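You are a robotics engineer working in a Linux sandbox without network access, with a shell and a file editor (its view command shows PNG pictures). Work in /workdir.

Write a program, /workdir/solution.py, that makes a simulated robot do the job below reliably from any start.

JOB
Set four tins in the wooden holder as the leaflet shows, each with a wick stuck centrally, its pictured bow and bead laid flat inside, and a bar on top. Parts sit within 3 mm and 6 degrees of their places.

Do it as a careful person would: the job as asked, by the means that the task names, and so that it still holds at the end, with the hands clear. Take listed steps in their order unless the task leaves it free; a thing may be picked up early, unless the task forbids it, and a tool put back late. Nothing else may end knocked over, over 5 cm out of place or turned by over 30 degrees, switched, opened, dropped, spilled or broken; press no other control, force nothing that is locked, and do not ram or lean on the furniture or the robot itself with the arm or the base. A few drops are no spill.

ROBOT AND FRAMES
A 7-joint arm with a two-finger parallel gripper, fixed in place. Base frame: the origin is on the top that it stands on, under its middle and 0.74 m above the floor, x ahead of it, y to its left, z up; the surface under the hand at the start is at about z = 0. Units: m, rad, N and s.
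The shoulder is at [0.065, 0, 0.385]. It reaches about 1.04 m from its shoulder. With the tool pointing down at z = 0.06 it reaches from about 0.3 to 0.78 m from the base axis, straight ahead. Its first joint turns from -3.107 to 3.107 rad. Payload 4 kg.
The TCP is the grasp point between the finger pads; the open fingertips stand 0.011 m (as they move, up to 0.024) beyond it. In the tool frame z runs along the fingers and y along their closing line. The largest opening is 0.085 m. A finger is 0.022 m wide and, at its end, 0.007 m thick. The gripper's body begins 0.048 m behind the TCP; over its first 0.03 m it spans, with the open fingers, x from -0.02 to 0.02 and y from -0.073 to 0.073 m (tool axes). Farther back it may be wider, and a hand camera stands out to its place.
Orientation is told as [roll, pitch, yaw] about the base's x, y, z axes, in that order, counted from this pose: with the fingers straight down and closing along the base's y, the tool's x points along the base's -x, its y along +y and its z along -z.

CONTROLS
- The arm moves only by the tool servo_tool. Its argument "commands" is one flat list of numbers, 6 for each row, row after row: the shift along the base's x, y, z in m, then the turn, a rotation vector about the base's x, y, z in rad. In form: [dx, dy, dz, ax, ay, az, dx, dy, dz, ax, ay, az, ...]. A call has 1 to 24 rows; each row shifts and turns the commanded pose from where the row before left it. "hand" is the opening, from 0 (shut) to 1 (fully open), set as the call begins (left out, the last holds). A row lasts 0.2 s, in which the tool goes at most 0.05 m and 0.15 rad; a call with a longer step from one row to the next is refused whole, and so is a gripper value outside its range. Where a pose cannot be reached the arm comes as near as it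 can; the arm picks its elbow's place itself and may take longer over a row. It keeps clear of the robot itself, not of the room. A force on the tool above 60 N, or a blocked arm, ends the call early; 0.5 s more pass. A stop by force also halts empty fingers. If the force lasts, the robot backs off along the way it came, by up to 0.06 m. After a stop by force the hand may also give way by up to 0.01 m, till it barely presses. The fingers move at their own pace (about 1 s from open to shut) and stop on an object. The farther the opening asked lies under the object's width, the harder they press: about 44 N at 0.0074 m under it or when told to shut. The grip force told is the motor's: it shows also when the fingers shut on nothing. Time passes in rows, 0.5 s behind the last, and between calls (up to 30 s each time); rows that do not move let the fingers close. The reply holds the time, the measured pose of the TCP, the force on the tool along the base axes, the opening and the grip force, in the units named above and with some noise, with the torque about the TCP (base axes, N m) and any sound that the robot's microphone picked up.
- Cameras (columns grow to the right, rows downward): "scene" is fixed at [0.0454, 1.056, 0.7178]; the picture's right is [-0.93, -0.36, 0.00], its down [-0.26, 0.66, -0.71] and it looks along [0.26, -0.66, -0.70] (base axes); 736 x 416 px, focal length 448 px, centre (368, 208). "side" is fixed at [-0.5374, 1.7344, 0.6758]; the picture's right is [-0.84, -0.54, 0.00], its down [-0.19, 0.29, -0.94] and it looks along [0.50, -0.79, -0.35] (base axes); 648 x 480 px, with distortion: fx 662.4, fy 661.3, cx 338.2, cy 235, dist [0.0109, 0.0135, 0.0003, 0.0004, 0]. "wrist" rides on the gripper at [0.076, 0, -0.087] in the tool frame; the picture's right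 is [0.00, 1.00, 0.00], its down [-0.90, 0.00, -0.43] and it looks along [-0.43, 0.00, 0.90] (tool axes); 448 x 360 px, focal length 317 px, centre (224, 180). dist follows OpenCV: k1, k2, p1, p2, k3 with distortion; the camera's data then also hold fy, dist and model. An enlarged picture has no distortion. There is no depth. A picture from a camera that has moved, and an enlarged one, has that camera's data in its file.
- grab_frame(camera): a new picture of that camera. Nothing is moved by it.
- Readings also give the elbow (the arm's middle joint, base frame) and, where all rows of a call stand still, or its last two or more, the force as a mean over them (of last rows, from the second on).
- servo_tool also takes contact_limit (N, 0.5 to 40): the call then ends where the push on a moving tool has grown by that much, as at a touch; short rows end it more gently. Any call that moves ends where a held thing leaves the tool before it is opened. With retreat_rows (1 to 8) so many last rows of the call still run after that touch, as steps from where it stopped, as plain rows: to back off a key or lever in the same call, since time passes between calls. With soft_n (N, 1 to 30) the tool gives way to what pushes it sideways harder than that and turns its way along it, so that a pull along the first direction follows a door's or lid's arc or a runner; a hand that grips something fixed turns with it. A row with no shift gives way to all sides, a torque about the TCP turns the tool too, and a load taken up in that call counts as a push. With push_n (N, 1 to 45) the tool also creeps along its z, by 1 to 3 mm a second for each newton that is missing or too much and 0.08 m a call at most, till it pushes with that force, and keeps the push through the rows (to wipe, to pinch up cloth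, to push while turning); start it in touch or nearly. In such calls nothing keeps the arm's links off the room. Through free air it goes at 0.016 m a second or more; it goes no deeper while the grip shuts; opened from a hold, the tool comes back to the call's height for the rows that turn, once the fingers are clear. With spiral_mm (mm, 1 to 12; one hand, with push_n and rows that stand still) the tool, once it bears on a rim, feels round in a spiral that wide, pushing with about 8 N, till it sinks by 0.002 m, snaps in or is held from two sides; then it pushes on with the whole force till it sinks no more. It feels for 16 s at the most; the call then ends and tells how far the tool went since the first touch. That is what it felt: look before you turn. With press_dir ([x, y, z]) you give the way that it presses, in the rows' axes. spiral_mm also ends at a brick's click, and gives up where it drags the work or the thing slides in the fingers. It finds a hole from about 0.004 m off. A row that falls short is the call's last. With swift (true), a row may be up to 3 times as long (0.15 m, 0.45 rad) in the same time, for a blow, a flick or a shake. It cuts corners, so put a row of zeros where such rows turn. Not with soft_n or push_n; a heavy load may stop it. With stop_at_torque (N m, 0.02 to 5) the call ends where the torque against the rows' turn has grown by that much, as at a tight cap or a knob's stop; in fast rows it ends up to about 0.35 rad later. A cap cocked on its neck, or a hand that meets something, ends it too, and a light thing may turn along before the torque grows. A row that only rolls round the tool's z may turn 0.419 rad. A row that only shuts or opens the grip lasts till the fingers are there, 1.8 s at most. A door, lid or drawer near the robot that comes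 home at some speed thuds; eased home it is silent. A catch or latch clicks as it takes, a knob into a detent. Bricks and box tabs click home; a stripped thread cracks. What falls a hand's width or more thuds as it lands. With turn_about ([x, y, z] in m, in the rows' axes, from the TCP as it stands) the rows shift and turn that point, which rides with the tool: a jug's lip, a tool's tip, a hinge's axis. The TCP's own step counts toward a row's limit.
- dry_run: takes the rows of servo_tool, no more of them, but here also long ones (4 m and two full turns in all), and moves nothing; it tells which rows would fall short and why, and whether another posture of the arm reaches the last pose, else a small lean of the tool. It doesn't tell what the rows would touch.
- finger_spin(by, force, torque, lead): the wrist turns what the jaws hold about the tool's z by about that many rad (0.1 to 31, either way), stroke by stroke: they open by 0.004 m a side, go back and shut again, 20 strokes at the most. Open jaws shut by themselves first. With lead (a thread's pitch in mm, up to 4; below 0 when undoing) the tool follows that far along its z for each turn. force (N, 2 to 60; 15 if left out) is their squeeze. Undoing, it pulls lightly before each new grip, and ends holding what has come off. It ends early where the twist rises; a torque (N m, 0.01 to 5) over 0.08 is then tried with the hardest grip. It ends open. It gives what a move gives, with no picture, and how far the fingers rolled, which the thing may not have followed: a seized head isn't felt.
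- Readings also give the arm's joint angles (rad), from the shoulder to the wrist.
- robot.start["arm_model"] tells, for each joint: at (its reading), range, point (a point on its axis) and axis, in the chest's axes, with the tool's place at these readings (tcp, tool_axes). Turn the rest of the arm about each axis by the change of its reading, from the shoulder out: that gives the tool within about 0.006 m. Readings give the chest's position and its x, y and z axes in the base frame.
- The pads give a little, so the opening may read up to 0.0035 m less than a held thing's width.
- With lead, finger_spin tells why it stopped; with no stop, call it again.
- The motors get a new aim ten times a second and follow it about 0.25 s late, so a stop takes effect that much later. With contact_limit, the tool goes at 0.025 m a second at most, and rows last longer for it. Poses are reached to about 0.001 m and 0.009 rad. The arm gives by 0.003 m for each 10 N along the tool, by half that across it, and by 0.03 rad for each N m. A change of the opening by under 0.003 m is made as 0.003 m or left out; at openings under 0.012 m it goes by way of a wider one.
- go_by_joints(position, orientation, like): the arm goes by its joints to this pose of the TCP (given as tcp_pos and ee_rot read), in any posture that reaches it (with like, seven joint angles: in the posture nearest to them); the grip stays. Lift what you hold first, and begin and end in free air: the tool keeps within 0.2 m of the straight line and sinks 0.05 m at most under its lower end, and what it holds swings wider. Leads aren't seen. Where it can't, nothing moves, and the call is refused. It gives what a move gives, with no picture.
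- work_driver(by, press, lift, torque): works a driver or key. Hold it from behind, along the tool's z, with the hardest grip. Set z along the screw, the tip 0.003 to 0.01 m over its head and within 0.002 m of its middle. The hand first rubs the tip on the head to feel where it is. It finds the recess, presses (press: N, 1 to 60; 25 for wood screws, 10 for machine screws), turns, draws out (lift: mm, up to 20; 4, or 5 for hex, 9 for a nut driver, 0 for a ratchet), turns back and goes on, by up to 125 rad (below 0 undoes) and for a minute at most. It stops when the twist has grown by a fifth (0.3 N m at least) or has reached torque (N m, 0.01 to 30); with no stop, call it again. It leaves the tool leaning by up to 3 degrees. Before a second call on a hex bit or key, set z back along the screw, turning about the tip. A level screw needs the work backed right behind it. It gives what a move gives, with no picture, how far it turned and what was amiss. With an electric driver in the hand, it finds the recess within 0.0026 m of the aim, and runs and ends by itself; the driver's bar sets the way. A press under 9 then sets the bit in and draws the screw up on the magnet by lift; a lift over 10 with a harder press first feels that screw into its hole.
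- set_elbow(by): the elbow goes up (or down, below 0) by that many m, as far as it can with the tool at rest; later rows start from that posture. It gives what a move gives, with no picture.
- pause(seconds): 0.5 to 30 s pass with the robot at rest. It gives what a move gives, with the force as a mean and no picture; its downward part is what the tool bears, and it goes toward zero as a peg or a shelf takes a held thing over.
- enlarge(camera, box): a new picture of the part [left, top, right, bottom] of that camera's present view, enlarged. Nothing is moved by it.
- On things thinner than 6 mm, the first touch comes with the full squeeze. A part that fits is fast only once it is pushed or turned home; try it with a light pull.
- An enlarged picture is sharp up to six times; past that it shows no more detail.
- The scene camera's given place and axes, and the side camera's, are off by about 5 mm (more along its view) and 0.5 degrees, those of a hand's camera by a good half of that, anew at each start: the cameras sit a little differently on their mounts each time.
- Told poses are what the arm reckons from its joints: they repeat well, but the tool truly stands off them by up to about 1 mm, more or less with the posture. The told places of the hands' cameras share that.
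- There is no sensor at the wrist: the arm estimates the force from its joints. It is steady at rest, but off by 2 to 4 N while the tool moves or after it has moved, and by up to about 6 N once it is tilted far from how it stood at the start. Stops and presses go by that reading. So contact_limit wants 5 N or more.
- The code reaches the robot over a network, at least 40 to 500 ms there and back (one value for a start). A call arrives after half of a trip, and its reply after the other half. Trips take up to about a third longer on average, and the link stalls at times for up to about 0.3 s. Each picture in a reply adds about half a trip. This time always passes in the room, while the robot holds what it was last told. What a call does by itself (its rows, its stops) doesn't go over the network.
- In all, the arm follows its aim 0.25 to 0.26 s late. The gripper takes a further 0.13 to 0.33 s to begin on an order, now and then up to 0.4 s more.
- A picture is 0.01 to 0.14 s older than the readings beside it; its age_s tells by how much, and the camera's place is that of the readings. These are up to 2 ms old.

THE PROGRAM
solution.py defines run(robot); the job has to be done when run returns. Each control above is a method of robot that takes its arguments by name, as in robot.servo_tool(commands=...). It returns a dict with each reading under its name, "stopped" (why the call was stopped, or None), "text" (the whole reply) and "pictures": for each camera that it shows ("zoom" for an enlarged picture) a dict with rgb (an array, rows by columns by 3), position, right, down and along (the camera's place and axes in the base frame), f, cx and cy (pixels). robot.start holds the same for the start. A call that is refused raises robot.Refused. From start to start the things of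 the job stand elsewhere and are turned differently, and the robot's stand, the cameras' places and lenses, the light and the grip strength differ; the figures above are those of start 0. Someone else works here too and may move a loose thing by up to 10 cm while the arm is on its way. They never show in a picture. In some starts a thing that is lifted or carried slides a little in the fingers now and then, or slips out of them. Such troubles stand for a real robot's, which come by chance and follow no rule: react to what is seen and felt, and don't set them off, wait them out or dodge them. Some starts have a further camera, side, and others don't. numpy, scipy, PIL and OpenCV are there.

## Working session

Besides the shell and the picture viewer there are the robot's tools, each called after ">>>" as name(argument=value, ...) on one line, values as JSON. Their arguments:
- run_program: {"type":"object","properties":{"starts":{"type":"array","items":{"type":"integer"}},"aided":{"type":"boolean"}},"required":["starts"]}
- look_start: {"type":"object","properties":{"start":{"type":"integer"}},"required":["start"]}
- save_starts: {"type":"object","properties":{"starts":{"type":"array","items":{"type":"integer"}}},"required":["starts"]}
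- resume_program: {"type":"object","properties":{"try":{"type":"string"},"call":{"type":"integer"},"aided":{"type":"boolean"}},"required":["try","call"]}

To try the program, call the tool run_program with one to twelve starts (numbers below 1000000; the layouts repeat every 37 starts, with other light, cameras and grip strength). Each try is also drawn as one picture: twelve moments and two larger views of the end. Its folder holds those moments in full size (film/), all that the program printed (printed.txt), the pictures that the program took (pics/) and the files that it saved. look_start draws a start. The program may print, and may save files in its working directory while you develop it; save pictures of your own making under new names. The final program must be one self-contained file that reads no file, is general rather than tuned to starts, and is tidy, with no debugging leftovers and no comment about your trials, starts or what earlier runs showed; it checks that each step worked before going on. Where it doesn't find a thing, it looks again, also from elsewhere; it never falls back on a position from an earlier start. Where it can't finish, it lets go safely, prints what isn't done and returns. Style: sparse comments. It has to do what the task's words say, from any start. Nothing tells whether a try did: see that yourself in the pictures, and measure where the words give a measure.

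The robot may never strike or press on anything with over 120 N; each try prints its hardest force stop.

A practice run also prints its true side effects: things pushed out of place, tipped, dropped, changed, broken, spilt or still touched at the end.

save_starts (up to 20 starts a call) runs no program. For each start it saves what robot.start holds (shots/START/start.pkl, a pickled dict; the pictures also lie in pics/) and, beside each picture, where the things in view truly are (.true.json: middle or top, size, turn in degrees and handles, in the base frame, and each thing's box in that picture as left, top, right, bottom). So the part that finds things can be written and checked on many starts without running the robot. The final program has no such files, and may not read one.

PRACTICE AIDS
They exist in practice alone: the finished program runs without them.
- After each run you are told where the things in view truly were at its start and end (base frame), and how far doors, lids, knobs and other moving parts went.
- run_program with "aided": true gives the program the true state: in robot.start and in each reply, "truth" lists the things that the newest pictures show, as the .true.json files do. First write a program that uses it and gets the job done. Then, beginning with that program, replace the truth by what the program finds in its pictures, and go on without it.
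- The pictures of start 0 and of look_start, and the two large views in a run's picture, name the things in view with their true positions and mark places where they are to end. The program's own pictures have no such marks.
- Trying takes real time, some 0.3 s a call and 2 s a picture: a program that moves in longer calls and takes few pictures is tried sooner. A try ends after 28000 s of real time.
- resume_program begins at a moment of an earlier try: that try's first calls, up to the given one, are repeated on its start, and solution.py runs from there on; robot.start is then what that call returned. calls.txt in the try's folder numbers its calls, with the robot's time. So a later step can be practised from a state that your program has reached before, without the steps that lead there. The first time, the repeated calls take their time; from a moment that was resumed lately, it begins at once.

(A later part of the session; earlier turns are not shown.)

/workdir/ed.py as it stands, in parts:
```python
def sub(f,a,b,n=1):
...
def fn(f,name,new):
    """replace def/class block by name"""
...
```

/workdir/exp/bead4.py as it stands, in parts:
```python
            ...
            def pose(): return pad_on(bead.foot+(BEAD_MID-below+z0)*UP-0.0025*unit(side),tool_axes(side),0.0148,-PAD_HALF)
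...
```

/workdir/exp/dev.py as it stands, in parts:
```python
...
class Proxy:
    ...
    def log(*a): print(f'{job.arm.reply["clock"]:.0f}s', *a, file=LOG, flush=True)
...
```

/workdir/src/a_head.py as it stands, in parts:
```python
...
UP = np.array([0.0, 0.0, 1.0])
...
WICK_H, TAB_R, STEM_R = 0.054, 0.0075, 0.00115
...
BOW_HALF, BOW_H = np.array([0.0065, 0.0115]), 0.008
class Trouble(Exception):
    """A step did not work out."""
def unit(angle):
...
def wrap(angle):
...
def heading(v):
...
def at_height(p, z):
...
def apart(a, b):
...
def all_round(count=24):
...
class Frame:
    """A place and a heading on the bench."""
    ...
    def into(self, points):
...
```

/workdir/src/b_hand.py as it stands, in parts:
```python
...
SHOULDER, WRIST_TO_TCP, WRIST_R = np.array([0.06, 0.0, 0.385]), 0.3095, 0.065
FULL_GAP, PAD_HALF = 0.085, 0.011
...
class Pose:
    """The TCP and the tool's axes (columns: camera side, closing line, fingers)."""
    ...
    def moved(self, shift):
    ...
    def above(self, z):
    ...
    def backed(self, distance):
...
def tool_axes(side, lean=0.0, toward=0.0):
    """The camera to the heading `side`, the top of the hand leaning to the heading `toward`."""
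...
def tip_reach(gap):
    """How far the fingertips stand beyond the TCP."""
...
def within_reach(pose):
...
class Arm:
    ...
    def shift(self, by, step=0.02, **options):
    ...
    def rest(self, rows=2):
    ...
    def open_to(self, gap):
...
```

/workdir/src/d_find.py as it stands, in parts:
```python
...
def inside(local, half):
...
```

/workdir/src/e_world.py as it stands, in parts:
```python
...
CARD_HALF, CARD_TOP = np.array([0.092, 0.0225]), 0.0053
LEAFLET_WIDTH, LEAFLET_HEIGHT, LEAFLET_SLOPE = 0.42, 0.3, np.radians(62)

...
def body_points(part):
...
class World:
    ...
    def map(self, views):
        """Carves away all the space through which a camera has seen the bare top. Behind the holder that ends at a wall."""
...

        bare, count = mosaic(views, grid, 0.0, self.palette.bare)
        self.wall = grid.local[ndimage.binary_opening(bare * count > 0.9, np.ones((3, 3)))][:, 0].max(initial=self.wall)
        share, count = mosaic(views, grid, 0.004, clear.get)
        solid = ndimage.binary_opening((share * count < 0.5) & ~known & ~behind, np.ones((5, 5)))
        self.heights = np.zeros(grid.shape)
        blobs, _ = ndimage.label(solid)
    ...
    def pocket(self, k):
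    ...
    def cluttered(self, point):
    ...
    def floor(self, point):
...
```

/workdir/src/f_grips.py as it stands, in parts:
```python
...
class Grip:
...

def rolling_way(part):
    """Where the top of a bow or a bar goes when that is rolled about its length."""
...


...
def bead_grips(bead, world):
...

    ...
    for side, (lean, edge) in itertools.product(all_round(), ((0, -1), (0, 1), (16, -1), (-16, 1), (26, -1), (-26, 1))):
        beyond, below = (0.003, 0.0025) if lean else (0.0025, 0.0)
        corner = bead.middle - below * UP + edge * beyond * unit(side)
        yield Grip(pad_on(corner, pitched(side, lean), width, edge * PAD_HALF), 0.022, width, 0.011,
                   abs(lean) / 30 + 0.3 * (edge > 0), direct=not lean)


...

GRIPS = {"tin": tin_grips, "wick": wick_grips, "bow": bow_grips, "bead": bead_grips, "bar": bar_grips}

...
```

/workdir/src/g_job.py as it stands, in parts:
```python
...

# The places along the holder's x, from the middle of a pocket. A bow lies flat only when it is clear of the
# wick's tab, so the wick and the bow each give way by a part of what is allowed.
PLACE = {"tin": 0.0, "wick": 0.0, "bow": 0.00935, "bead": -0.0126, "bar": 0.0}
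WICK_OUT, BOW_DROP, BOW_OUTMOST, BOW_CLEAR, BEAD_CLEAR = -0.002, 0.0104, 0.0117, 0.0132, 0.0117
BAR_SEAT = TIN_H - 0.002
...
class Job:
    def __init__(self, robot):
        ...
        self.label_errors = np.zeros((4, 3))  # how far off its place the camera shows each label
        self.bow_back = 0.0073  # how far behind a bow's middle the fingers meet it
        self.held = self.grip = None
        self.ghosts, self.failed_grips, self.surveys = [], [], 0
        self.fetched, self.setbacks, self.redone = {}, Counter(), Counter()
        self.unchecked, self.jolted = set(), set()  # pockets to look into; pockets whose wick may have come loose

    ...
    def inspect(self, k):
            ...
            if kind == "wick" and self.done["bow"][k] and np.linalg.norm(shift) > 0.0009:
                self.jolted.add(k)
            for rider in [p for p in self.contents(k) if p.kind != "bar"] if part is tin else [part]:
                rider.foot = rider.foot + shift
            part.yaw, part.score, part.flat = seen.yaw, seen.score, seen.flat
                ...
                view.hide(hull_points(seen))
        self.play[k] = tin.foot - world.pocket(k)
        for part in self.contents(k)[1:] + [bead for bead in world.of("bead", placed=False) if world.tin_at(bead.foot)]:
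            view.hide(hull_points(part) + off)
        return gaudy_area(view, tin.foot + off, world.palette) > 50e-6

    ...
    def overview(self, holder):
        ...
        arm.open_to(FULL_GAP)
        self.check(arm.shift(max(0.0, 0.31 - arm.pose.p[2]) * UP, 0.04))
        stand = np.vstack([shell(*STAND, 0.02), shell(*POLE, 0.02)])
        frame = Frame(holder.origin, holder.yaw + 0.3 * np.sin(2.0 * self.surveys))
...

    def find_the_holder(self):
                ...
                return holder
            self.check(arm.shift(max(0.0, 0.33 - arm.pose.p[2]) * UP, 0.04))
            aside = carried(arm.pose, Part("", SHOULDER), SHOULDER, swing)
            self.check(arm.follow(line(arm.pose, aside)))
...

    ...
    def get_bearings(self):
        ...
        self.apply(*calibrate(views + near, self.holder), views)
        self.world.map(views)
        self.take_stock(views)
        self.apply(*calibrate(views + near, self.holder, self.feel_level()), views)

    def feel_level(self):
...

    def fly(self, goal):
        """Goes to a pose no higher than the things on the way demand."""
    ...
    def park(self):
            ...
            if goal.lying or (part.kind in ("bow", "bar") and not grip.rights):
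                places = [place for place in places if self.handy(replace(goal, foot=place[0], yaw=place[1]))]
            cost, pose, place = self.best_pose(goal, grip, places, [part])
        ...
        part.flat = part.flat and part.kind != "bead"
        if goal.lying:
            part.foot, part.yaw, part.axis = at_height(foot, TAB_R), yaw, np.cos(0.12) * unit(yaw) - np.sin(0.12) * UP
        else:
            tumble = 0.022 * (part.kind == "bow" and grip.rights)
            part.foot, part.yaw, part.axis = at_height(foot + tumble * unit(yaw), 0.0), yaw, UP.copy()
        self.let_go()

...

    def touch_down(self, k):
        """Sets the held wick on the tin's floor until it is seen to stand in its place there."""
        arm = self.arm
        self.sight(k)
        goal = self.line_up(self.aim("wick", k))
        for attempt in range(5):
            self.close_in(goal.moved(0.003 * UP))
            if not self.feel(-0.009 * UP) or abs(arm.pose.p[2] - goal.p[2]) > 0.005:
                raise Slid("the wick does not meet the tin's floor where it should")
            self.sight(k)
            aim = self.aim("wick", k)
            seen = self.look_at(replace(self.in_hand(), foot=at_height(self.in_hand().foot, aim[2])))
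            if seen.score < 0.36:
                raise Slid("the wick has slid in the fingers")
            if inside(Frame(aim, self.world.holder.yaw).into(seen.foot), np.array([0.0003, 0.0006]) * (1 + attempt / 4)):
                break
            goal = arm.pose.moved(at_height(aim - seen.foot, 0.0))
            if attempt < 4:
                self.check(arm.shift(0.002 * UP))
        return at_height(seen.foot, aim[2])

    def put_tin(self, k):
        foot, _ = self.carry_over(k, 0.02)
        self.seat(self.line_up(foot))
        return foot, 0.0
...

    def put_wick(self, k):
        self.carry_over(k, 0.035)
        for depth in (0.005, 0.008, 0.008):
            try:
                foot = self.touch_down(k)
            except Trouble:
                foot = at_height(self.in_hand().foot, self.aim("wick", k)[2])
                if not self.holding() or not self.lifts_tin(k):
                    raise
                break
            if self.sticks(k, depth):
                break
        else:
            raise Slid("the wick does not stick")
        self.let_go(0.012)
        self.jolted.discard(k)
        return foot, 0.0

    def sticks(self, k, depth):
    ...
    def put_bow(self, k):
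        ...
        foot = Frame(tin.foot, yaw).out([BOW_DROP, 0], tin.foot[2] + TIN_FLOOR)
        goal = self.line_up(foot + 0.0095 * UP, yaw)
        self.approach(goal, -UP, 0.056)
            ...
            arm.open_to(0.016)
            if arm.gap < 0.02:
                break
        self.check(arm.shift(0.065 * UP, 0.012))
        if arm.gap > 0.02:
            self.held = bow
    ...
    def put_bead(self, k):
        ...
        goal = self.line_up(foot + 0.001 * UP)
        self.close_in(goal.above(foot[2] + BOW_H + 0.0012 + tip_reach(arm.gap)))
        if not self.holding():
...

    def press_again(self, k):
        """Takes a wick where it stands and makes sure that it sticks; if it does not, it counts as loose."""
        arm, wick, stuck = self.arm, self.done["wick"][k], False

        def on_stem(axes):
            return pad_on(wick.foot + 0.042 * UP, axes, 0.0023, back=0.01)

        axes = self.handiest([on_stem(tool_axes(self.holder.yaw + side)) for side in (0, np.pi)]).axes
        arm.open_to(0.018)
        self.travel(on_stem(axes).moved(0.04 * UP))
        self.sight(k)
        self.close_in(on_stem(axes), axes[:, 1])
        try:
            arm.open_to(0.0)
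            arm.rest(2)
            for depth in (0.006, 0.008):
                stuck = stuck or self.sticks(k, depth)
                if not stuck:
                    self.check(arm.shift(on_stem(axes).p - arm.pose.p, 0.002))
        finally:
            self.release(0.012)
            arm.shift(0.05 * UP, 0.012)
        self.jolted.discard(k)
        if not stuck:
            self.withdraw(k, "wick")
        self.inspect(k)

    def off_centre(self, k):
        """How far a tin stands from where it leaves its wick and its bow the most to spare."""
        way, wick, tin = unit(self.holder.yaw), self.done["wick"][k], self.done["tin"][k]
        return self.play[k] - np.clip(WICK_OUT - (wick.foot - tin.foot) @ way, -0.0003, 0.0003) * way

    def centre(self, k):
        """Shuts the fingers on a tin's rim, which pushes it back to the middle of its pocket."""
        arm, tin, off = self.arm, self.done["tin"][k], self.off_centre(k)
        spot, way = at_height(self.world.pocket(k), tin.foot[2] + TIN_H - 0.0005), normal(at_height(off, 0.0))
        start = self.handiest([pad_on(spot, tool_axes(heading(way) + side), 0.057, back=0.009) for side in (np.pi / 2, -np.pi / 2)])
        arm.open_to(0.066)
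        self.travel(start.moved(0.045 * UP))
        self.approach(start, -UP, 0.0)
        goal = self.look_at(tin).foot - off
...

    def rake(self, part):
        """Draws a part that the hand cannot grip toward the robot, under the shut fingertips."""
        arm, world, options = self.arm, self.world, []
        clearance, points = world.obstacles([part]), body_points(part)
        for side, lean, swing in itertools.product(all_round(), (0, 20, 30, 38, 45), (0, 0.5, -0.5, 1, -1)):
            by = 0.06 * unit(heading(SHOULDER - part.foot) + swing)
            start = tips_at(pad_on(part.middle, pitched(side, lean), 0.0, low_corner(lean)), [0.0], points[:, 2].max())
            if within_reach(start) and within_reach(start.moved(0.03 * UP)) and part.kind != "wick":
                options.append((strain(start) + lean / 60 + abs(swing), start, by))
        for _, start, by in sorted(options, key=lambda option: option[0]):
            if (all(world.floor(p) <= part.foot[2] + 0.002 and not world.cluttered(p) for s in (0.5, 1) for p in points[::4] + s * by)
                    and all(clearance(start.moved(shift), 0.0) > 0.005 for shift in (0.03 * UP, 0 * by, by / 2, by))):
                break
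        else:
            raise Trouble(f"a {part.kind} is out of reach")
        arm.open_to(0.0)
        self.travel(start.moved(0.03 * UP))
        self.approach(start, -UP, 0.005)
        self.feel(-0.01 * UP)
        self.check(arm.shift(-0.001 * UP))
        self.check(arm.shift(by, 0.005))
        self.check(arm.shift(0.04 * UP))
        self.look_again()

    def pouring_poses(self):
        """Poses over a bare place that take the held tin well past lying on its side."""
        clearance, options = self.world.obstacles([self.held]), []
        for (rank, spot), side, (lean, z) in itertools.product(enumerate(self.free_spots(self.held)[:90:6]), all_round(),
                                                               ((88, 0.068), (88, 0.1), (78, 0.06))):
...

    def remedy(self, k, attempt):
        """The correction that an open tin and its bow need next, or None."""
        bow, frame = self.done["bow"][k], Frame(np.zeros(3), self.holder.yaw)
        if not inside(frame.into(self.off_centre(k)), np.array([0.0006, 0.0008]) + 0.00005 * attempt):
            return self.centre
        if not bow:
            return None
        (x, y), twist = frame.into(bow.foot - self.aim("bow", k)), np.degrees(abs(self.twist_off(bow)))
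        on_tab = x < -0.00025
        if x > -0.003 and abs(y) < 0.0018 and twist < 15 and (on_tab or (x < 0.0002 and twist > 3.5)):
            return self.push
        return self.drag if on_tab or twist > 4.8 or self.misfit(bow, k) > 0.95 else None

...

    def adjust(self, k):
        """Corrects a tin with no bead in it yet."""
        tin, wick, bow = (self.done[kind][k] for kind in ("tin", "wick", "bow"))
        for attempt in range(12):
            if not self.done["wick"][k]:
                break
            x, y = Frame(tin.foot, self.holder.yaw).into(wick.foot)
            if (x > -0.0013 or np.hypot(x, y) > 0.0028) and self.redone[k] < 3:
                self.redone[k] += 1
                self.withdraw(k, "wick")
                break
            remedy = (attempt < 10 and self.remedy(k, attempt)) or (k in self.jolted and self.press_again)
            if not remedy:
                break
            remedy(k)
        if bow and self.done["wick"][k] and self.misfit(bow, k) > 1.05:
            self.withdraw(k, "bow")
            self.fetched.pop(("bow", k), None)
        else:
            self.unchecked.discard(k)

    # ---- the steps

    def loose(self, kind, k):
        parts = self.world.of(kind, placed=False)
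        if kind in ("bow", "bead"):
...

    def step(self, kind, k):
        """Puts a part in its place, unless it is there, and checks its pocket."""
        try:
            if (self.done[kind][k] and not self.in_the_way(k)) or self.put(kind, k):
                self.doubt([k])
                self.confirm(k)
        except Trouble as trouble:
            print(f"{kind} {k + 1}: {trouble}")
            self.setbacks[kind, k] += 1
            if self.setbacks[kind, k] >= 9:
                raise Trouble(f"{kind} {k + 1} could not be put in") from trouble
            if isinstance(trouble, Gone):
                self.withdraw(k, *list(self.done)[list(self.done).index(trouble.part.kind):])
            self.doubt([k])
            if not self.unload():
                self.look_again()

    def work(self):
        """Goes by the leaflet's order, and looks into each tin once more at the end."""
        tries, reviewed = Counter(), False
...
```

```bash
cd /workdir && SKIP='glide|feel|look #|took|STOP' ./cl 094 16 1400 4100 150 | grep -v "^ " | sed 's/ cost.*//; s/ m0\.[0-9]*//g; s/ t0//g; s/ sc .*//' | grep -v "lifts True\|parked" | head -120 | cut -c1-120
```

```text
1424s I #118 3 | tin [-0.32 -0.34] | wick [-2.44 0.01]
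1424s PLAN 0 bow [ 57.32 -153.01 4. ] yaw 0.1
1480s I #123 0 | tin [-0.05 0.03] | wick [-1.89 -0.94] | bow [9.07 0.12] 0.4 t6
1480s W push 0 7.3
1507s I #126 0 | tin [0.02 0.15] | wick [-2.03 -0.82] | bow [11.56 0.33] 0.5
1528s W examined bow [ 16.5 -153.47 4. ] yaw 9.7
1528s PLAN 1 bow [ 16.5 -153.47 4. ] yaw 9.7
1580s I #134 1 | tin [0.38 0.72] | wick [-1.82 1.22] | bow [10.64 0.69] -0.0 t6
1580s W push 1 7.46
1616s I #137 1 | tin [0.5 0.71] | wick [-1.73 1.21] | bow [11.31 0.53] 0.3 t5
1616s PLAN 2 bow [ -69.28 -153.3 4. ] yaw -14.8
1655s PLAN 2 bow [-220. 60. 0.] yaw 105.1
1700s I #143 2 | tin [0.27 0.67] | wick [-1.69 1.75] | bow [10.66 0.71] 1.1 t6
1700s W push 2 7.41
1729s I #146 2 | tin [0.36 0.71] | wick [-1.58 1.7 ] | bow [11.85 0.48] -0.2
1729s W drag 2 
1763s I #148 2 | tin [-0.21 0.79] | wick [-2.08 1.83] | bow [11.28 0. ] -0.7
1763s W press_again 2 
1810s I #152 2 | tin [-0.31 0.83] | wick [-2.16 2.5 ] m1.10 | bow [11.27 0.29] -0.1
1810s PLAN 3 bow [ -26.84 -153.3 4. ] yaw 20.2
1850s PLAN 3 bow [-220. 60. 0.] yaw 105.1
1897s I #158 3 | tin [0.17 0.37] | wick [-2.15 0.31] | bow [9. 0.53] -0.1
1897s W push 3 7.51
1922s I #161 3 | tin [0.02 0.46] | wick [-2.29 0.37] | bow [11.21 0.65] 0.9
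1922s PLAN 0 bead [ -69.12 -199.2 4. ] yaw 90.1
1989s W examined bead [-199.68 59.53 0. ] yaw 135.1
1989s W stood True 45 tilt 0
1989s PLAN 0 bead [-199.68 59.53 0. ] yaw 135.1
2037s I #170 0 | tin [-0.13 0.47] | wick [-1.98 -0.71] | bow [11.41 0.59] 0.3 | bead [-14.51 0.69]
2037s PLAN 1 bead [ -27. -199.31 4. ] yaw -114.0
2095s W examined bead [ 179.42 -298.98 0. ] yaw -134.9
2095s W stood True 20 tilt 0
2095s PLAN 1 bead [ 179.42 -298.98 0. ] yaw -134.9
2147s I #179 1 | tin [0.48 0.73] | wick [-1.76 1.26] | bow [12.12 1.21] 0.1 m1.10 | bead [-14.03 0.71]
2147s W withdraw 1 ('bead',)
2147s PLAN None bead [31.97 43.71 8. ] yaw 45.1
2187s I #182 1 | tin [-0.22 0.68] | wick [-2.02 1.22] | bow [11.5 0.8] -1.8
2213s W examined bead [ 20.14 160.93 0. ] yaw 105.1
2213s W stood True 41 tilt 0
2213s PLAN 1 bead [ 20.14 160.93 0. ] yaw 105.1
2264s I #190 1 | tin [-0.18 0.84] | wick [-2.31 1.47] | bow [11.72 1.58] -1.7 m1.04 | bead [-16.18 1.37] minf t20
2264s W withdraw 1 ('bead',)
2264s PLAN None bead [29.82 44.37 8. ] yaw 45.1
2314s I #193 1 | tin [-0.85 0.12] | wick [-2.76 1.04] | bow [11.15 0.79] -3.1 m1.01
2314s W centre 1 
2347s I #198 1 | tin [ 0.19 -0.03] | wick [-1.53 0.67] | bow [12.19 0.61] -3.3 m1.06
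2347s W drag 1 
2381s I #200 1 | tin [ 0.11 -0.23] | wick [-1.92 0.47] | bow [11.46 -0.68] -1.0
2381s W press_again 1 
2428s I #204 1 | tin [-0.31 -0.22] | wick [-2.28 0.53] | bow [11.13 0.07] 2.1
2448s W examined bead [ 19.76 153.49 0. ] yaw -120.9
2468s W roll True [5.96 5.7 0. ] 4 tilt 73
2488s W examined bead [ 20.05 163.73 0. ] yaw -120.9
2488s W stood True 52 tilt 0
2488s PLAN 1 bead [ 20.05 163.73 0. ] yaw -120.9
2540s I #215 1 | tin [-0.33 0.68] | wick [-2.41 1.29] | bow [11.46 1.42] 2.6 | bead [-16.13 -1.41] minf t24
2540s W withdraw 1 ('bead',)
2540s PLAN None bead [29.87 41.59 8. ] yaw 45.1
!! bow 2: something is in the way of a bead
2655s STOCK 1195 
2655s PLAN None bead [31.14 41.69 8. ] yaw 147.9
2723s I #219 1 | tin [-0.54 0.39] | wick [-2.18 1.04] | bow [11.19 1.43] 1.7
2723s W drag 1 
2756s I #221 1 | tin [-0.42 0.5 ] | wick [-2.25 1.33] | bow [11.13 0.54] 0.1
2756s W press_again 1 
2787s lifts False
2814s I #226 1 | tin [-0.06 0.79] | wick [-2.35 1.28] | bow [11.5 0.93] -0.1
!! bead 2: no bead was found
2919s STOCK 1316 
2943s I #228 0 | tin [-0.38 0.46] | wick [-2.12 -0.67] | bow [11.17 0.62] 0.3 | bead [-14.6 0.73]
2949s I #230 1 | tin [-0.22 0.77] | wick [-2.38 1.4 ] | bow [11.4 0.94] -0.1
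2954s I #232 2 | tin [-0.45 0.72] | wick [-2.48 2.56] m1.19 | bow [11.15 0.24] -0.1
2960s I #234 3 | tin [-0.11 0.4 ] | wick [-2.21 0.7 ] | bow [11.09 0.66] 0.9
2980s W examined bead [ 19.68 160.89 0. ] yaw -136.8
3002s W roll True [-0.26 -4.41 0. ] 0 tilt 38
3020s W examined bead [ 23.05 157.95 0. ] yaw -136.8
3020s W stood True 56 tilt 0
3020s PLAN 1 bead [ 23.05 157.95 0. ] yaw -136.8
3071s I #245 1 | tin [-0.32 0.79] | wick [-2.56 1.28] | bow [11.16 0.69] -1.0 | bead [-14.49 2.02]
3071s PLAN 2 bead [ 57.39 -198.98 4. ] yaw -102.3
3137s I #250 2 | tin [-0.26 0.82] | wick [-2.17 2.59] m1.13 | bow [11.3 0.23] -0.2 | bead [-14.48 1.05]
3137s W withdraw 2 ('bead',)
3137s PLAN None bead [ 31.52 -41.95 8. ] yaw 45.1
3190s I #253 2 | tin [-0.28 0.78] | wick [-2.12 2.54] m1.10 | bow [11.32 0.23] 0.1
3211s W examined bead [ 20.18 161.19 0. ] yaw 105.1
3211s W stood True 35 tilt 0
3211s PLAN 2 bead [ 20.18 161.19 0. ] yaw 105.1
3263s I #261 2 | tin [-0.45 0.63] | wick [-2.3 2.41] m1.11 | bow [11.45 -0.46] -0.8 m1.02 | bead [-16.26 4.51] minf t37
3263s W withdraw 2 ('bead',)
3263s PLAN None bead [ 29.74 -38.49 8. ] yaw 45.1
!! bow 3 in row 3: the held thing left the tool
3394s STOCK 1551 
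3394s PLAN None bead [ 31.06 -40.99 8. ] yaw -97.3
3464s I #265 2 | tin [-0.73 0.55] | wick [-2.71 2.39] m1.20 | bow [10.92 0.61] -0.2
3464s W centre 2 
3520s I #271 2 | tin [-0.39 0.13] | wick [-2.26 2.15] m1.04 | bow [11.75 0.22] 0.1 m1.03
3520s W drag 2 
3563s I #273 2 | tin [-0.52 0.4 ] | wick [-2.37 2.18] m1.07 | bow [11.01 0.43] -0.2
3563s W press_again 2 
3615s I #277 2 | tin [-0.16 0.64] | wick [-2.04 2.39] m1.05 | bow [11.38 0.76] -0.1
3636s W examined bead [ 19.9 161.89 0. ] yaw -117.3
3656s W roll True [-5.44 0.26 0. ] 4 tilt 38
3679s W examined bead [ 16.22 159.35 0. ] yaw -117.3
3679s W stood True 35 tilt 0
3679s PLAN 2 bead [ 16.22 159.35 0. ] yaw -117.3
3732s I #288 2 | tin [-0.18 0.66] | wick [-2.11 2.4 ] m1.07 | bow [11.35 0.83] -0.1 | bead [-14.09 0.81]
3732s PLAN 3 bead [ 15.2 -198.99 4. ] yaw -122.9
3787s W examined bead [ 179.54 -298.84 0. ] yaw -164.9
3787s W stood True 
3787s PLAN 3 bead [ 179.54 -298.84 0. ] yaw -164.9
3838s I #297 3 | tin [0.03 0.43] | wick [-2.4 0.39] | bow [11.19 0.64] 0.9 | bead [-14.28 0.49]
3838s PLAN 0 bar [-133.81 120.94 0. ] yaw 76.3
!! bar 1: INJECTED drop
4036s STOCK 1920 
!! Stopping: dev time limit
!! Not done: wick 3, bar 1, bar 2, bar 3, bar 4
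!! real 1925
```

```bash
cd /workdir; python - <<'E'
from stats import *
np.set_printoptions(precision=1)
for r in sorted(glob.glob('runs/094*'))+sorted(glob.glob('runs/088*')):
    T=trace(r+'/trace.txt'); 
    lv=[float(re.findall(r'\[(.*?)\]',l)[0].split()[-1]) for l in open(r+'/log.txt') if ' mount ' in l][-1]
    for i,c in enumerate(T[:-12]):
        if 0.021<c['gap']<0.0238 and T[i+1]['gap']>c['gap']+0.0008 and 38<c['p'][2]<50 and 0.021<T[i-3]['gap']<0.0238 and T[i-3]['p'][2]>c['p'][2]+5:
            n=next(j for j in range(i,i+30) if T[j]['cmd'][2]>30)
            print(r[5:8],r[14:],c['t'],'tip %.1f'%(c['p'][2]-lv-8-24.2),c['stop'][:12],[round(x['gap']*1000,1) for x in T[i:n+1]],(T[n-1]['p']-c['p']),T[i+1]['F']-c['F'])
E
grep INSPECT runs/094_start19/log.txt | sed -n 5,12p | tr -s ' ' | cut -c1-100
```

```text
094 14 980 tip 11.7   [22.6, 25.4, 25.4, 22.6, 22.6, 22.6, 28.9, 28.9, 16.0, 16.0] [ 0.  -0.1  0.1] [0. 0. 0.]
094 14 1086 tip 12.3   [22.6, 25.4, 25.4, 15.2, 15.2] [-0.1 -0.1 -0.1] [0. 0. 1.]
094 14 1332 tip 11.3   [22.6, 26.9, 26.9, 22.6, 25.7, 26.1, 22.6, 22.6] [0.4 0.3 0. ] [0. 1. 1.]
094 14 1411 tip 11.0   [22.6, 25.4, 25.4, 15.2, 15.2] [-0.1 -0.1 -0.1] [0. 0. 0.]
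094 14 1497 tip 11.4   [22.6, 25.7, 25.7, 15.6, 15.6] [0.  0.  0.1] [0. 0. 0.]
094 14 2376 tip 11.2   [22.6, 25.4, 25.4, 15.2, 15.2] [-0.3 -0.3  1.1] [0. 0. 1.]
094 16 1465 tip 11.9   [22.8, 25.1, 25.1, 15.6, 15.6] [0.  0.  0.3] [0. 0. 1.]
094 16 1564 tip 12.1   [22.8, 25.1, 25.1, 16.3, 16.3] [-0.2  0.   0. ] [1. 1. 1.]
094 16 1685 tip 12.5   [22.8, 25.1, 25.1, 15.2, 15.2] [-0.2  0.   0.3] [ 0. -1.  0.]
094 16 1880 tip 12.0   [22.8, 25.1, 25.1, 16.0, 16.0] [ 0.1 -0.1  0.1] [0. 0. 1.]
094 18 968 tip 11.8   [22.8, 25.2, 25.2, 15.2, 15.2] [0.  0.  0.2] [-1.  0.  0.]
094 18 1082 tip 11.3   [22.8, 25.6, 25.6, 15.6, 15.6] [0.  0.  0.3] [1. 0. 0.]
094 18 1114 tip 11.0   [22.8, 25.2, 25.2, 16.4, 16.4] [ 0.  -0.2  0.1] [0. 0. 1.]
094 18 1181 tip 10.9   [22.8, 25.2, 25.2, 15.2, 15.2] [-0.1 -0.1  0.2] [0. 0. 0.]
094 18 1913 tip 11.0   [22.8, 24.8, 24.8, 26.4, 26.4, 22.8, 26.8, 26.8, 22.8, 22.8] [-0.2 -0.5  0.2] [0. 0. 1.]
094 18 2243 tip 11.4   [22.8, 25.6, 25.6, 15.6, 15.6] [0.  0.  0.2] [0. 0. 0.]
088 1 1821 tip 11.1   [22.8, 25.3, 25.3, 15.6, 15.6] [0.1 0.1 0.4] [0. 0. 0.]
088 1 1946 tip 11.8   [22.8, 25.3, 25.3, 16.3, 16.3] [0.  0.  0.4] [0. 0. 0.]
088 1 2026 tip 11.8   [22.8, 25.3, 25.3, 16.3, 16.3] [ 0.   0.1 -0.1] [0. 0. 0.]
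088 1 2274 tip 11.3   [22.8, 25.3, 25.3, 16.1, 16.1] [0.1 0.  0.3] [ 0. -0.  1.]
088 14 805 tip 10.7   [22.6, 25.4, 25.4, 22.6, 22.6] [0.3 0.3 0.1] [0. 0. 1.]
088 14 901 tip 12.4   [22.6, 25.4, 25.4, 16.4, 16.4] [0.  0.  0.1] [0. 0. 0.]
088 14 1036 tip 11.7   [22.6, 25.4, 25.4, 15.2, 15.2] [ 0.1 -0.1  0.1] [0. 0. 0.]
088 14 1146 tip 11.5   [22.6, 25.7, 25.7, 15.6, 15.6] [ 0.  -0.1  0.2] [-1.  0.  1.]
088 14 1335 tip 12.3   [22.6, 25.4, 25.4, 16.4, 16.4] [0.  0.  0.2] [0. 0. 0.]
088 16 1227 tip 10.6   [22.8, 25.1, 25.1, 15.6, 15.6] [0.1 0.  0.3] [0. 0. 0.]
088 16 1496 tip 12.0   [22.8, 25.1, 25.1, 15.6, 15.6] [0.  0.  0.4] [ 1. -1.  0.]
088 16 1640 tip 11.3   [22.8, 25.1, 25.1, 15.2, 15.2] [0.1 0.  0.4] [0. 0. 0.]
088 16 1805 tip 11.3   [22.8, 25.1, 25.1, 15.2, 15.2] [0.  0.1 0.1] [0. 1. 1.]
088 19 712 tip 12.9   [22.9, 25.2, 25.2, 15.1, 15.1] [-0.2 -0.2 -0.3] [0. 0. 0.]
088 19 753 tip 10.9   [22.9, 25.2, 25.2, 22.9, 22.9] [ 0.  -0.1 -0.1] [0. 0. 1.]
088 19 824 tip 11.2   [22.9, 25.2, 25.2, 15.1, 15.1] [0.  0.  0.3] [0. 0. 0.]
088 19 867 tip 11.7   [22.9, 24.1, 26.4, 16.5, 16.5] [-0.4  0.3  0.1] [0. 0. 0.]
088 19 987 tip 11.7   [22.9, 25.2, 25.2, 15.9, 15.9] [0.  0.1 0.2] [0. 0. 0.]
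088 2 761 tip 11.6   [22.8, 25.2, 25.2, 16.3, 16.3] [0.1 0.1 0.3] [-1. -1. -1.]
088 2 946 tip 11.0   [22.8, 24.1, 24.1, 26.9, 26.9, 15.6, 15.6] [-0.2  0.   0. ] [0. 0. 0.]
088 2 1102 tip 11.6   [22.8, 25.2, 25.2, 15.3, 15.3] [-0.1  0.  -0.1] [0. 0. 0.]
088 2 1204 tip 11.6   [22.8, 25.2, 25.2, 15.3, 15.3] [0.1 0.  0.4] [0. 0. 2.]
088 4 701 tip 11.7   [22.8, 25.5, 25.5, 15.6, 15.6] [0.  0.1 0.3] [0. 0. 1.]
088 4 820 tip 12.0   [22.8, 25.5, 25.5, 15.6, 15.6] [-0.1 -0.1 -0.2] [0. 0. 0.]
088 4 876 tip 11.4   [22.8, 25.5, 25.5, 15.6, 15.6] [0.1 0.  0.3] [0. 0. 1.]
353s INSPECT #23 0 | tin [0.72 0.37] 0.0 m0.27 s1.00 t0 | wick [-1.33 0.63] 0.0 m0.69 s1.00 t0
386s INSPECT #28 0 | tin [0.06 0.04] 0.0 m0.03 s1.00 t0 | wick [-2.22 0.21] 0.0 m0.76 s1.00 t0
566s INSPECT #31 1 | tin [0.01 0.51] 0.0 m0.17 s1.00 t0
825s INSPECT #42 1 | tin [1.91 1.8 ] 0.0 m0.87 s0.99 t11
1050s INSPECT #52 1 | tin [2.2 1.91] 0.0 m0.97 s1.00 t11
1358s INSPECT #93 1 | tin [0.48 0.95] 0.0 m0.35 s1.00 t10
1650s INSPECT #135 1 | tin [-0.08 0.41] 0.0 m0.14 s1.00 t10
1769s INSPECT #151 1 | tin [0.02 1.18] 0.0 m0.39 s0.96 t10 | wick [-1.62 -4.13] 0.0 m1.85 s0.66 t90
```

```bash
cd /workdir && cat ed.py mkdrops.py build.sh res1.sh && cp -r src src_bak_095 && python - <<'E'
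from stats import *
np.set_printoptions(precision=1)
# touch height of the wick against the height it was taken at
for r in sorted(glob.glob('runs/094*'))+sorted(glob.glob('runs/088*')):
    T=trace(r+'/trace.txt'); o=[]
    for i,c in enumerate(T):
        if c['rows']==12 and not c['cmd'].any() and c['gap']<0.003:
            j=max(j for j in range(i) if T[j]['gap']>0.005)+1
            if abs(T[j]['p'][:2]-c['p'][:2]).max()>5: o.append(T[i-2]['p'][2]-T[j]['p'][2]-8)
    print(r[5:],np.array(o))
E
```

```text
def sub(f,a,b,n=1):
    p=f'/workdir/src/{f}.py'; s=open(p).read()
    assert s.count(a)>=1, ('missing',f,a[:70])
    assert n!=1 or s.count(a)==1, ('dup',f,a[:70])
    open(p,'w').write(s.replace(a,b))
def fn(f,name,new):
    """replace def/class block by name"""
    import re
    p=f'/workdir/src/{f}.py'; L=open(p).read().split('\n')
    idx=[i for i,l in enumerate(L) if re.match(r'\s*(def|class) '+name+r'\b',l)]
    assert len(idx)==1,(name,idx)
    i=idx[0]; ind=len(L[i])-len(L[i].lstrip()); j=i+1
    while j<len(L) and (not L[j].strip() or len(L[j])-len(L[j].lstrip())>ind): j+=1
    while not L[j-1].strip(): j-=1
    if not new.strip():
        while j<len(L) and not L[j].strip(): j+=1
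        L[i:j]=[]
    else: L[i:j]=new.strip('\n').split('\n')
    open(p,'w').write('\n'.join(L))
import pickle,sys
def mk(D,limit):
    out={tuple(pickle.load(open(f'/workdir/shots/{s}/start.pkl','rb'))['tcp_pos']):d for s,d in D.items()}
    assert len(out)==len(D)
    open('/workdir/solution.py','a').write(f'\nDROPS={out!r}\nLIMIT={limit}\n')
#!/bin/bash
cat src/[a-y]_*.py ${1:-src/z_run.py} > solution.py
#!/bin/bash
# res1.sh EXPFILE statefile...
./build.sh exp/dev.py; cat $1 >> solution.py; echo 'STATES={}' >> solution.py; shift
for f in "$@"; do n=${f##*_}; n=${n%.pkl}; d=$(dirname $f)
python - >> solution.py <<P
import zlib,base64,re
t=[l for l in open('$d/trace.txt') if int(l.split()[0])<=$n][-1].split()[1][:-1]
print('STATES[%s]='%t,base64.b64encode(zlib.compress(open('$f','rb').read())))
P
done; ls -la solution.py
094_start14 [ 0.4  0.3  0.2  0.4 -0.1 -0.2 -0.1 -0.2 -0.6 -0.3 -0.3]
094_start16 [-0.2  0.1 -0.6  0.1 -0.7]
094_start18 [-0.4 -0.3 -8.4 -8.7 -8.7 -0.2 -0.3  0.1]
094_start19 [-0.4  2.6  2.3  2.7  2.7  2.6  2.2  2.6  2.7  2.8  2.2  1.6]
094_start4 [ 0.   0.  -0.3]
094_start7 [ 0.   0.  -0.3]
088_start1 [-0.4 -0.9 -0.8 -1.3 -0.2 -0.3  0.1 -0.1 -0.3 -0.2 -0.3 -0.4 -0.5 -0.8 -0.8 -0.2 -0.2]
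088_start14 [ 0.3  0.1  0.2  0.   0.2 -0.3  2. ]
088_start16 [-0.6 -0.3 -0.5 -1.4 -1.8 -1.1]
088_start19 [ 0.   0.   0.   0.2  0.1 -0.3 -0.4 -0.4]
088_start2 [0.2 0.3 0.2 0.3]
088_start4 [-0.3 -0.1 -0.2  0.2]
```

```bash
cd /workdir && python - <<'E'
from ed import *
g='g_job'
sub(g,'''# The places along the holder's x, from the middle of a pocket. A bow lies flat only when it is clear of the
# wick's tab, so the wick and the bow each give way by a part of what is allowed.''','''# The places along the holder's x, from the middle of a pocket. The wick's tab tilts a bow that lies well over it,
# so the wick and the bow each give way by a part of what is allowed.''')
sub(g,'WICK_OUT, BOW_DROP, BOW_OUTMOST, BOW_CLEAR, BEAD_CLEAR = -0.002, 0.0104, 0.0117, 0.0132, 0.0117',
      'WICK_OUT, BOW_DROP, BOW_OUTMOST, BOW_CLEAR, BEAD_CLEAR = -0.0018, 0.011, 0.0113, 0.0128, 0.0117')
sub(g,'self.bow_back = 0.0073','self.bow_back = 0.0078')
sub(g,"self.held = self.grip = None\n","self.held = self.grip = None\n        self.lost = False  # whether things may lie elsewhere than they are known to\n")
sub(g,'''        self.check(arm.shift(max(0.0, 0.31 - arm.pose.p[2]) * UP, 0.04))
''','''        self.rise(0.31)
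''')
sub(g,'''            self.check(arm.shift(max(0.0, 0.33 - arm.pose.p[2]) * UP, 0.04))
''','''            self.rise(0.33)
''')
sub(g,'''    def fly(self, goal):''','''    def rise(self, height):
        """Goes up to a height; where the arm meets something, it first comes nearer to its stand."""
        arm = self.arm
        for _ in range(3):
            stopped = arm.shift(max(0.0, height - arm.pose.p[2]) * UP, 0.03)
            if not stopped:
                break
            arm.shift(0.025 * unit(heading(-arm.pose.wrist)), 0.01)
        self.check(stopped)

    def fly(self, goal):''')
sub(g,'''        world.map(views)
        self.take_stock(views)
        for part in world.parts:''','''        world.map(views)
        self.take_stock(views)
        self.lost = False
        for part in world.parts:''')
fn(g,'touch_down','''
    def touch_down(self, k):
        """Sets the held wick on the tin's floor until it is seen to stand in its place there."""
        arm, tin = self.arm, self.sight(k)
        goal = self.line_up(self.aim("wick", k))
        level = goal.p[2]
        for attempt in range(5):
            self.close_in(goal.moved(0.003 * UP))
            if not self.feel(-0.009 * UP) or abs(arm.pose.p[2] - level) > 0.005:
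                raise Slid("the wick does not meet the tin's floor where it should")
            self.sight(k)
            aim = self.aim("wick", k)
            seen = self.look_at(replace(self.in_hand(), foot=at_height(self.in_hand().foot, aim[2])))
            if seen.score < 0.36:
                raise Slid("the wick has slid in the fingers")
            if inside(Frame(aim, self.world.holder.yaw).into(seen.foot), np.array([0.0003, 0.0006]) * (1 + attempt / 4)):
                break
            goal = arm.pose.moved(at_height(aim - seen.foot, 0.0))
            if attempt < 4:
                self.check(arm.shift(0.002 * UP))
        if arm.pose.p[2] > level + 0.0015 and not self.done["bow"][k]:
            raise Gone(tin)  # it stands on the pocket's edge
        return at_height(seen.foot, aim[2])
''')
fn(g,'put_wick','''
    def put_wick(self, k):
        """A wick that is held the least bit askew does not stick; it is then let stand, to be pressed from above."""
        self.carry_over(k, 0.035)
        self.jolted.discard(k)
        try:
            foot = self.touch_down(k)
            self.press(0.002)
            if not self.lifts_tin(k):
                foot = self.touch_down(k)
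                self.jolted.add(k)
        except Trouble:
            foot = at_height(self.in_hand().foot, self.aim("wick", k)[2])
            if not self.holding() or not self.lifts_tin(k):
                raise
        self.let_go(0.012)
        return foot, 0.0
''')
fn(g,'sticks','''
    def press(self, depth):
        self.check(self.arm.shift(-depth * UP, 0.001))
        self.arm.rest(12)
        self.check(self.arm.shift(max(0.0, depth - 0.0015) * UP, 0.002))
''')
fn(g,'press_again','''
    def press_again(self, k):
        """Presses a wick home with a fingertip on its end. In a bare tin it is then tried; if it does not stick, it counts as loose."""
        arm, wick = self.arm, self.done["wick"][k]
        axes = self.handiest([Pose(wick.foot + WICK_H * UP, tool_axes(self.holder.yaw + side)) for side in all_round(4)]).axes
        arm.open_to(0.0)
        self.travel(pad_on(wick.foot + (WICK_H + 0.02) * UP, axes, 0.0))
        self.approach(pad_on(wick.foot + WICK_H * UP + 0.003 * axes[:, 1], axes, 0.0), -UP, 0.004)
        if self.feel(-0.009 * UP):
            self.press(0.002)
        self.check(arm.shift(0.004 * UP, 0.001))
        self.check(arm.shift(0.02 * UP))
        self.jolted.discard(k)
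        if not self.done["bow"][k] and not self.sticks(k):
            self.withdraw(k, "wick")
        self.inspect(k)

    def sticks(self, k):
        """Takes a wick where it stands, to see whether its tin comes up with it."""
        arm, wick = self.arm, self.done["wick"][k]

        def on_stem(axes):
            return pad_on(wick.foot + 0.042 * UP, axes, 0.0023, back=0.01)

        axes = self.handiest([on_stem(tool_axes(self.holder.yaw + side)) for side in (0, np.pi)]).axes
        arm.open_to(0.018)
        self.travel(on_stem(axes).moved(0.04 * UP))
        self.sight(k)
        self.close_in(on_stem(axes), axes[:, 1])
        try:
            arm.open_to(0.0)
            arm.rest(2)
            if self.lifts_tin(k):
                return True
            self.check(arm.shift(on_stem(axes).p - arm.pose.p, 0.002))
            return False
        finally:
            self.release(0.012)
            arm.shift(0.05 * UP, 0.012)
''')
sub(g,'goal = self.line_up(foot + 0.0095 * UP, yaw)','goal = self.line_up(foot + 0.0108 * UP, yaw)')
sub(g,'''            if arm.gap < 0.02:
                break
        self.check(arm.shift(0.065 * UP, 0.012))''','''            if arm.gap < 0.02:
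                break
            self.check(arm.shift(0.002 * UP))
        self.check(arm.shift(0.065 * UP, 0.012))''')
sub(g,'''        self.close_in(goal.above(foot[2] + BOW_H + 0.0012 + tip_reach(arm.gap)))''',
'''        over_bow = BOW_H + 0.0012 + 0.0005 * bool(self.tilt(self.done["bow"][k], k))
        self.close_in(goal.above(foot[2] + over_bow + tip_reach(arm.gap)))''')
fn(g,'misfit','''
    def tilt(self, part, k):
        """How far the wick's tab may tilt a bow whose tails lie on it."""
        wick = self.done["wick"][k]
        out = apart(part.foot, wick.foot) if wick and part.kind == "bow" else np.inf
        return 0.00105 / (min(out, BOW_CLEAR) - 0.0013) if out < BOW_CLEAR + 0.0003 else 0.0

    def skew(self, part, k):
        """The share of the allowed angle that a part is off."""
        return np.hypot(self.twist_off(part), self.tilt(part, k)) / np.radians(6)

    def offset(self, part, k):
        """The share of the allowed distance that a part is off its place, by the pocket or by the tin."""
        place = self.done["tin"][k].foot + PLACE[part.kind] * unit(self.world.holder.yaw)
        off = max(apart(part.foot, place), apart(part.foot, place - self.play[k]))
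        return np.hypot(off, 0.0013 * (part.kind == "bow")) / 0.003

    def misfit(self, part, k):
        return max(self.offset(part, k), self.skew(part, k)) if part.flat else np.inf
''')
fn(g,'remedy','''
    def remedy(self, k, attempt):
        """The correction that an open tin and its bow need next, or None."""
        bow, frame, slack = self.done["bow"][k], Frame(np.zeros(3), self.holder.yaw), 0.005 * attempt
        cramped = any(self.offset(part, k) > 0.85 for part in self.contents(k)) or not bow
        if cramped and not inside(frame.into(self.off_centre(k)), np.array([0.0006, 0.0008]) + 0.00005 * attempt):
            return self.centre
        if not bow or (self.offset(bow, k) < 0.93 + slack and self.skew(bow, k) < (0.97 if self.tilt(bow, k) else 0.8) + slack):
            return None
        x, y = frame.into(bow.foot - self.aim("bow", k))
        return self.push if -0.003 < x < 0.0005 and abs(y) < 0.0018 and abs(self.twist_off(bow)) < 0.26 else self.drag
''')
fn(g,'adjust','''
    def adjust(self, k):
        """Corrects a tin with no bead in it yet."""
        tin, wick, bow = (self.done[kind][k] for kind in ("tin", "wick", "bow"))
        for attempt in range(12):
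            if not self.done["wick"][k]:
                break
            x, y = Frame(tin.foot, self.holder.yaw).into(wick.foot)
            if (np.hypot(x, y) > 0.003 if bow else x > -0.0011 or np.hypot(x, y) > 0.0025) and self.redone[k] < 4:
                self.redone[k] += 1
                if bow:
                    self.tip_out(k)
                    return
                self.withdraw(k, "wick")
                break
            remedy = (k in self.jolted and self.press_again) or (attempt < 10 and self.remedy(k, attempt))
            if not remedy:
                break
            remedy(k)
        if bow and self.done["wick"][k] and self.misfit(bow, k) > 1.05:
            self.withdraw(k, "bow")
            self.fetched.pop(("bow", k), None)
        else:
            self.unchecked.discard(k)
''')
fn(g,'off_centre','''
    def off_centre(self, k):
        """How far a tin stands from where it leaves its wick and its bow the most to spare."""
        wick, tin = self.done["wick"][k], self.done["tin"][k]
        return self.play[k] - np.clip(at_height(tin.foot + WICK_OUT * unit(self.holder.yaw) - wick.foot, 0.0) / 2, -0.0004, 0.0004)
''')
sub(g,'''        self.play[k] = tin.foot - world.pocket(k)
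''','''        self.play[k] = tin.foot - world.pocket(k)
        if np.linalg.norm(self.play[k]) > 0.002:
            raise Gone(tin)
''')
fn(g,'step','''
    def step(self, kind, k):
        """Puts a part in its place, unless it is there, and checks its pocket."""
        try:
            if self.lost:
                self.look_again()
            if (self.done[kind][k] and not self.in_the_way(k)) or self.put(kind, k):
                self.doubt([k])
                self.confirm(k)
        except (Trouble, self.robot.Refused) as trouble:
            print(f"{kind} {k + 1}: {trouble}")
            self.setbacks[kind, k] += 1
            if self.setbacks[kind, k] >= 9:
                raise Trouble(f"{kind} {k + 1} could not be put in") from trouble
            if isinstance(trouble, Gone):
                self.withdraw(k, *list(self.done)[list(self.done).index(trouble.part.kind):])
            self.doubt([k])
            self.lost = not self.unload()
''')
fn(g,'rake','''
    def rake(self, part):
        """Draws a part that the hand cannot grip toward a handier place, under the shut fingertips."""
        arm, world, options = self.arm, self.world, []
        clearance, points = world.obstacles([part]), body_points(part)
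        aim = heading(next(iter(self.free_spots(part)), SHOULDER) - part.foot)
        for way in part.yaw + np.array([np.pi / 2, -np.pi / 2]) if part.lying else aim + all_round(12):
            by = (0.03 if part.lying else 0.06) * unit(way)
            if any(world.floor(p) > part.foot[2] + 0.002 or world.cluttered(p) for s in (0.5, 1) for p in points[::4] + s * by):
                continue
            cost = abs(wrap(way - aim)) + 3 * (not self.handy(replace(part, foot=part.foot + 0.7 * by), part))
            for start, lean in raking_poses(part, way):
                if within_reach(start) and within_reach(start.moved(0.03 * UP)) and within_reach(start.moved(by)):
                    options.append((cost + strain(start) + abs(lean) / 60, start, by))
        for _, start, by in sorted(options, key=lambda option: option[0]):
            if all(clearance(start.moved(shift + 0.004 * UP), 0.0) > 0.004 for shift in (0.03 * UP, 0 * by, by / 2, by)):
                break
        else:
            raise Trouble(f"a {part.kind} is out of reach")
        arm.open_to(0.0)
        self.travel(start.moved(0.03 * UP))
        self.approach(start, -UP, 0.005)
        self.feel(-0.01 * UP)
        self.check(arm.shift(-0.001 * UP))
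        self.check(arm.shift(by, 0.005))
        self.check(arm.shift(0.04 * UP))
        self.lost = True
''')
fn(g,'handy','''
    def handy(self, part, itself, well=False):
        """Whether a part that lay so could be taken at all, or well in the grip that it needs next."""
        clearance = self.world.obstacles([itself])
        return any(within_reach(grip.pose) and within_reach(grip.hover)
                   and (not well or ((grip.direct or grip.rights) and strain(grip.pose) < (0.3 if part.flat else 0.9)))
                   and min(clearance(p, grip.wide) for p in (grip.pose.backed(0.004 * (not well)), grip.hover)) > 0.004 * well
                   for grip in GRIPS[part.kind](part, self.world))
''')
sub(g,'''                places = [place for place in places if self.handy(replace(goal, foot=place[0], yaw=place[1]))]''',
'''                places = [place for place in places if self.handy(laid(goal, *place), part, well=True)]''')
sub(g,'''        if goal.lying:
            part.foot, part.yaw, part.axis = at_height(foot, TAB_R), yaw, np.cos(0.12) * unit(yaw) - np.sin(0.12) * UP
        else:
            tumble = 0.022 * (part.kind == "bow" and grip.rights)
            part.foot, part.yaw, part.axis = at_height(foot + tumble * unit(yaw), 0.0), yaw, UP.copy()
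''','''        rests = laid(goal, foot + 0.022 * (part.kind == "bow" and grip.rights) * unit(yaw), yaw)
        part.foot, part.yaw, part.axis = rests.foot, yaw, rests.axis
''')
sub(g,'''        self.unload()
        self.arm.shift(max(0.0, 0.2 - self.arm.pose.p[2]) * UP, 0.03)
''','''        self.unload()
        self.arm.shift(max(0.0, 0.2 - self.arm.pose.p[2]) * UP, 0.03)
''')
sub(g,'''            self.jolted.add(k)
        self.look_again()
''','''            self.jolted.add(k)
        self.lost = True
''')
f='f_grips'
sub(f,'''def rolling_way(part):''','''def laid(part, foot, yaw):
    """A part as it rests on the bare bench; a lying wick slopes down from its tab."""
    if part.lying:
        return replace(part, foot=at_height(foot, TAB_R), yaw=yaw, axis=np.cos(0.12) * unit(yaw) - np.sin(0.12) * UP)
    return replace(part, foot=at_height(foot, 0.0), yaw=yaw, axis=UP.copy())


def rolling_way(part):''')
sub(f,'''GRIPS = {''','''def raking_poses(part, way):
    """The shut fingertips on top of a part, and their lean. A stem rolls under them, so they cross it with their length."""
    if part.lying:
        top = part.foot + 0.028 * part.axis + STEM_R * UP
        for side, lean in itertools.product((way, way + np.pi), (0, 12, -12, 22, -22, 32, -32)):
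            axes = tool_axes(side, np.radians(lean), side + np.pi / 2)
            yield tips_at(pad_on(top - 0.007 * unit(way) - 0.007 * np.sign(lean) * unit(side + np.pi / 2), axes, 0.0), [0.0], top[2]), lean
    elif part.kind != "wick":
        for side, lean in itertools.product(all_round(), (0, 20, 30, 38, 45)):
            yield tips_at(pad_on(part.middle, pitched(side, lean), 0.0, low_corner(lean)), [0.0], body_points(part)[:, 2].max()), lean


GRIPS = {''')
sub(f,'''        beyond, below = (0.003, 0.0025) if lean else (0.0025, 0.0)
        corner = bead.middle - below * UP + edge * beyond * unit(side)
        yield Grip(pad_on(corner, pitched(side, lean), width, edge * PAD_HALF), 0.022, width, 0.011,
                   abs(lean) / 30 + 0.3 * (edge > 0), direct=not lean)''','''        beyond, below = (0.003, 0.0025) if lean else (0.0025, -0.0009)
        corner = bead.middle - below * UP + edge * beyond * unit(side)
        yield Grip(pad_on(corner, pitched(side, lean), width, edge * PAD_HALF), 0.022, width if lean else 0.0131, 0.0105,
                   abs(lean) / 30 + 0.3 * (edge > 0), direct=not lean)''')
sub('e_world','''        self.wall = grid.local[ndimage.binary_opening(bare * count > 0.9, np.ones((3, 3)))][:, 0].max(initial=self.wall)
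''','''        self.wall = grid.local[ndimage.binary_opening(bare * count > 0.9, np.ones((3, 3)))][:, 0].max(initial=self.wall)
        if self.leaflet:  # the wall may look like the top, but the leaflet's easel stands close before it
            self.wall = min(self.wall, self.holder.into(self.leaflet.origin)[0] + EASEL_DEPTH)
''')
sub('e_world','LEAFLET_WIDTH, LEAFLET_HEIGHT, LEAFLET_SLOPE = 0.42, 0.3, np.radians(62)','LEAFLET_WIDTH, LEAFLET_HEIGHT, LEAFLET_SLOPE, EASEL_DEPTH = 0.42, 0.3, np.radians(62), 0.2')
E
grep -n "def lying" -A4 src/d_find.py; grep -n "def leaning" -A3 src/d_find.py; grep -n "look_again\|lost" src/g_job.py exp/dev.py
```

```text
23:    def lying(self):
24-        return self.axis[2] < 0.7
25-
26-    @property
27-    def leaning(self):
27:    def leaning(self):
28-        return self.axis[2] < np.cos(0.06)
29-
30-
src/g_job.py:38:        self.lost = False  # whether things may lie elsewhere than they are known to
src/g_job.py:145:        """A part that was lost sight of on its way to or from pocket k, as it would lie there."""
src/g_job.py:257:    def look_again(self):
src/g_job.py:263:        self.lost = False
src/g_job.py:950:        self.lost = True
src/g_job.py:988:        self.lost = True
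src/g_job.py:1176:            if self.lost:
src/g_job.py:1177:                self.look_again()
src/g_job.py:1189:            self.lost = not self.unload()
```

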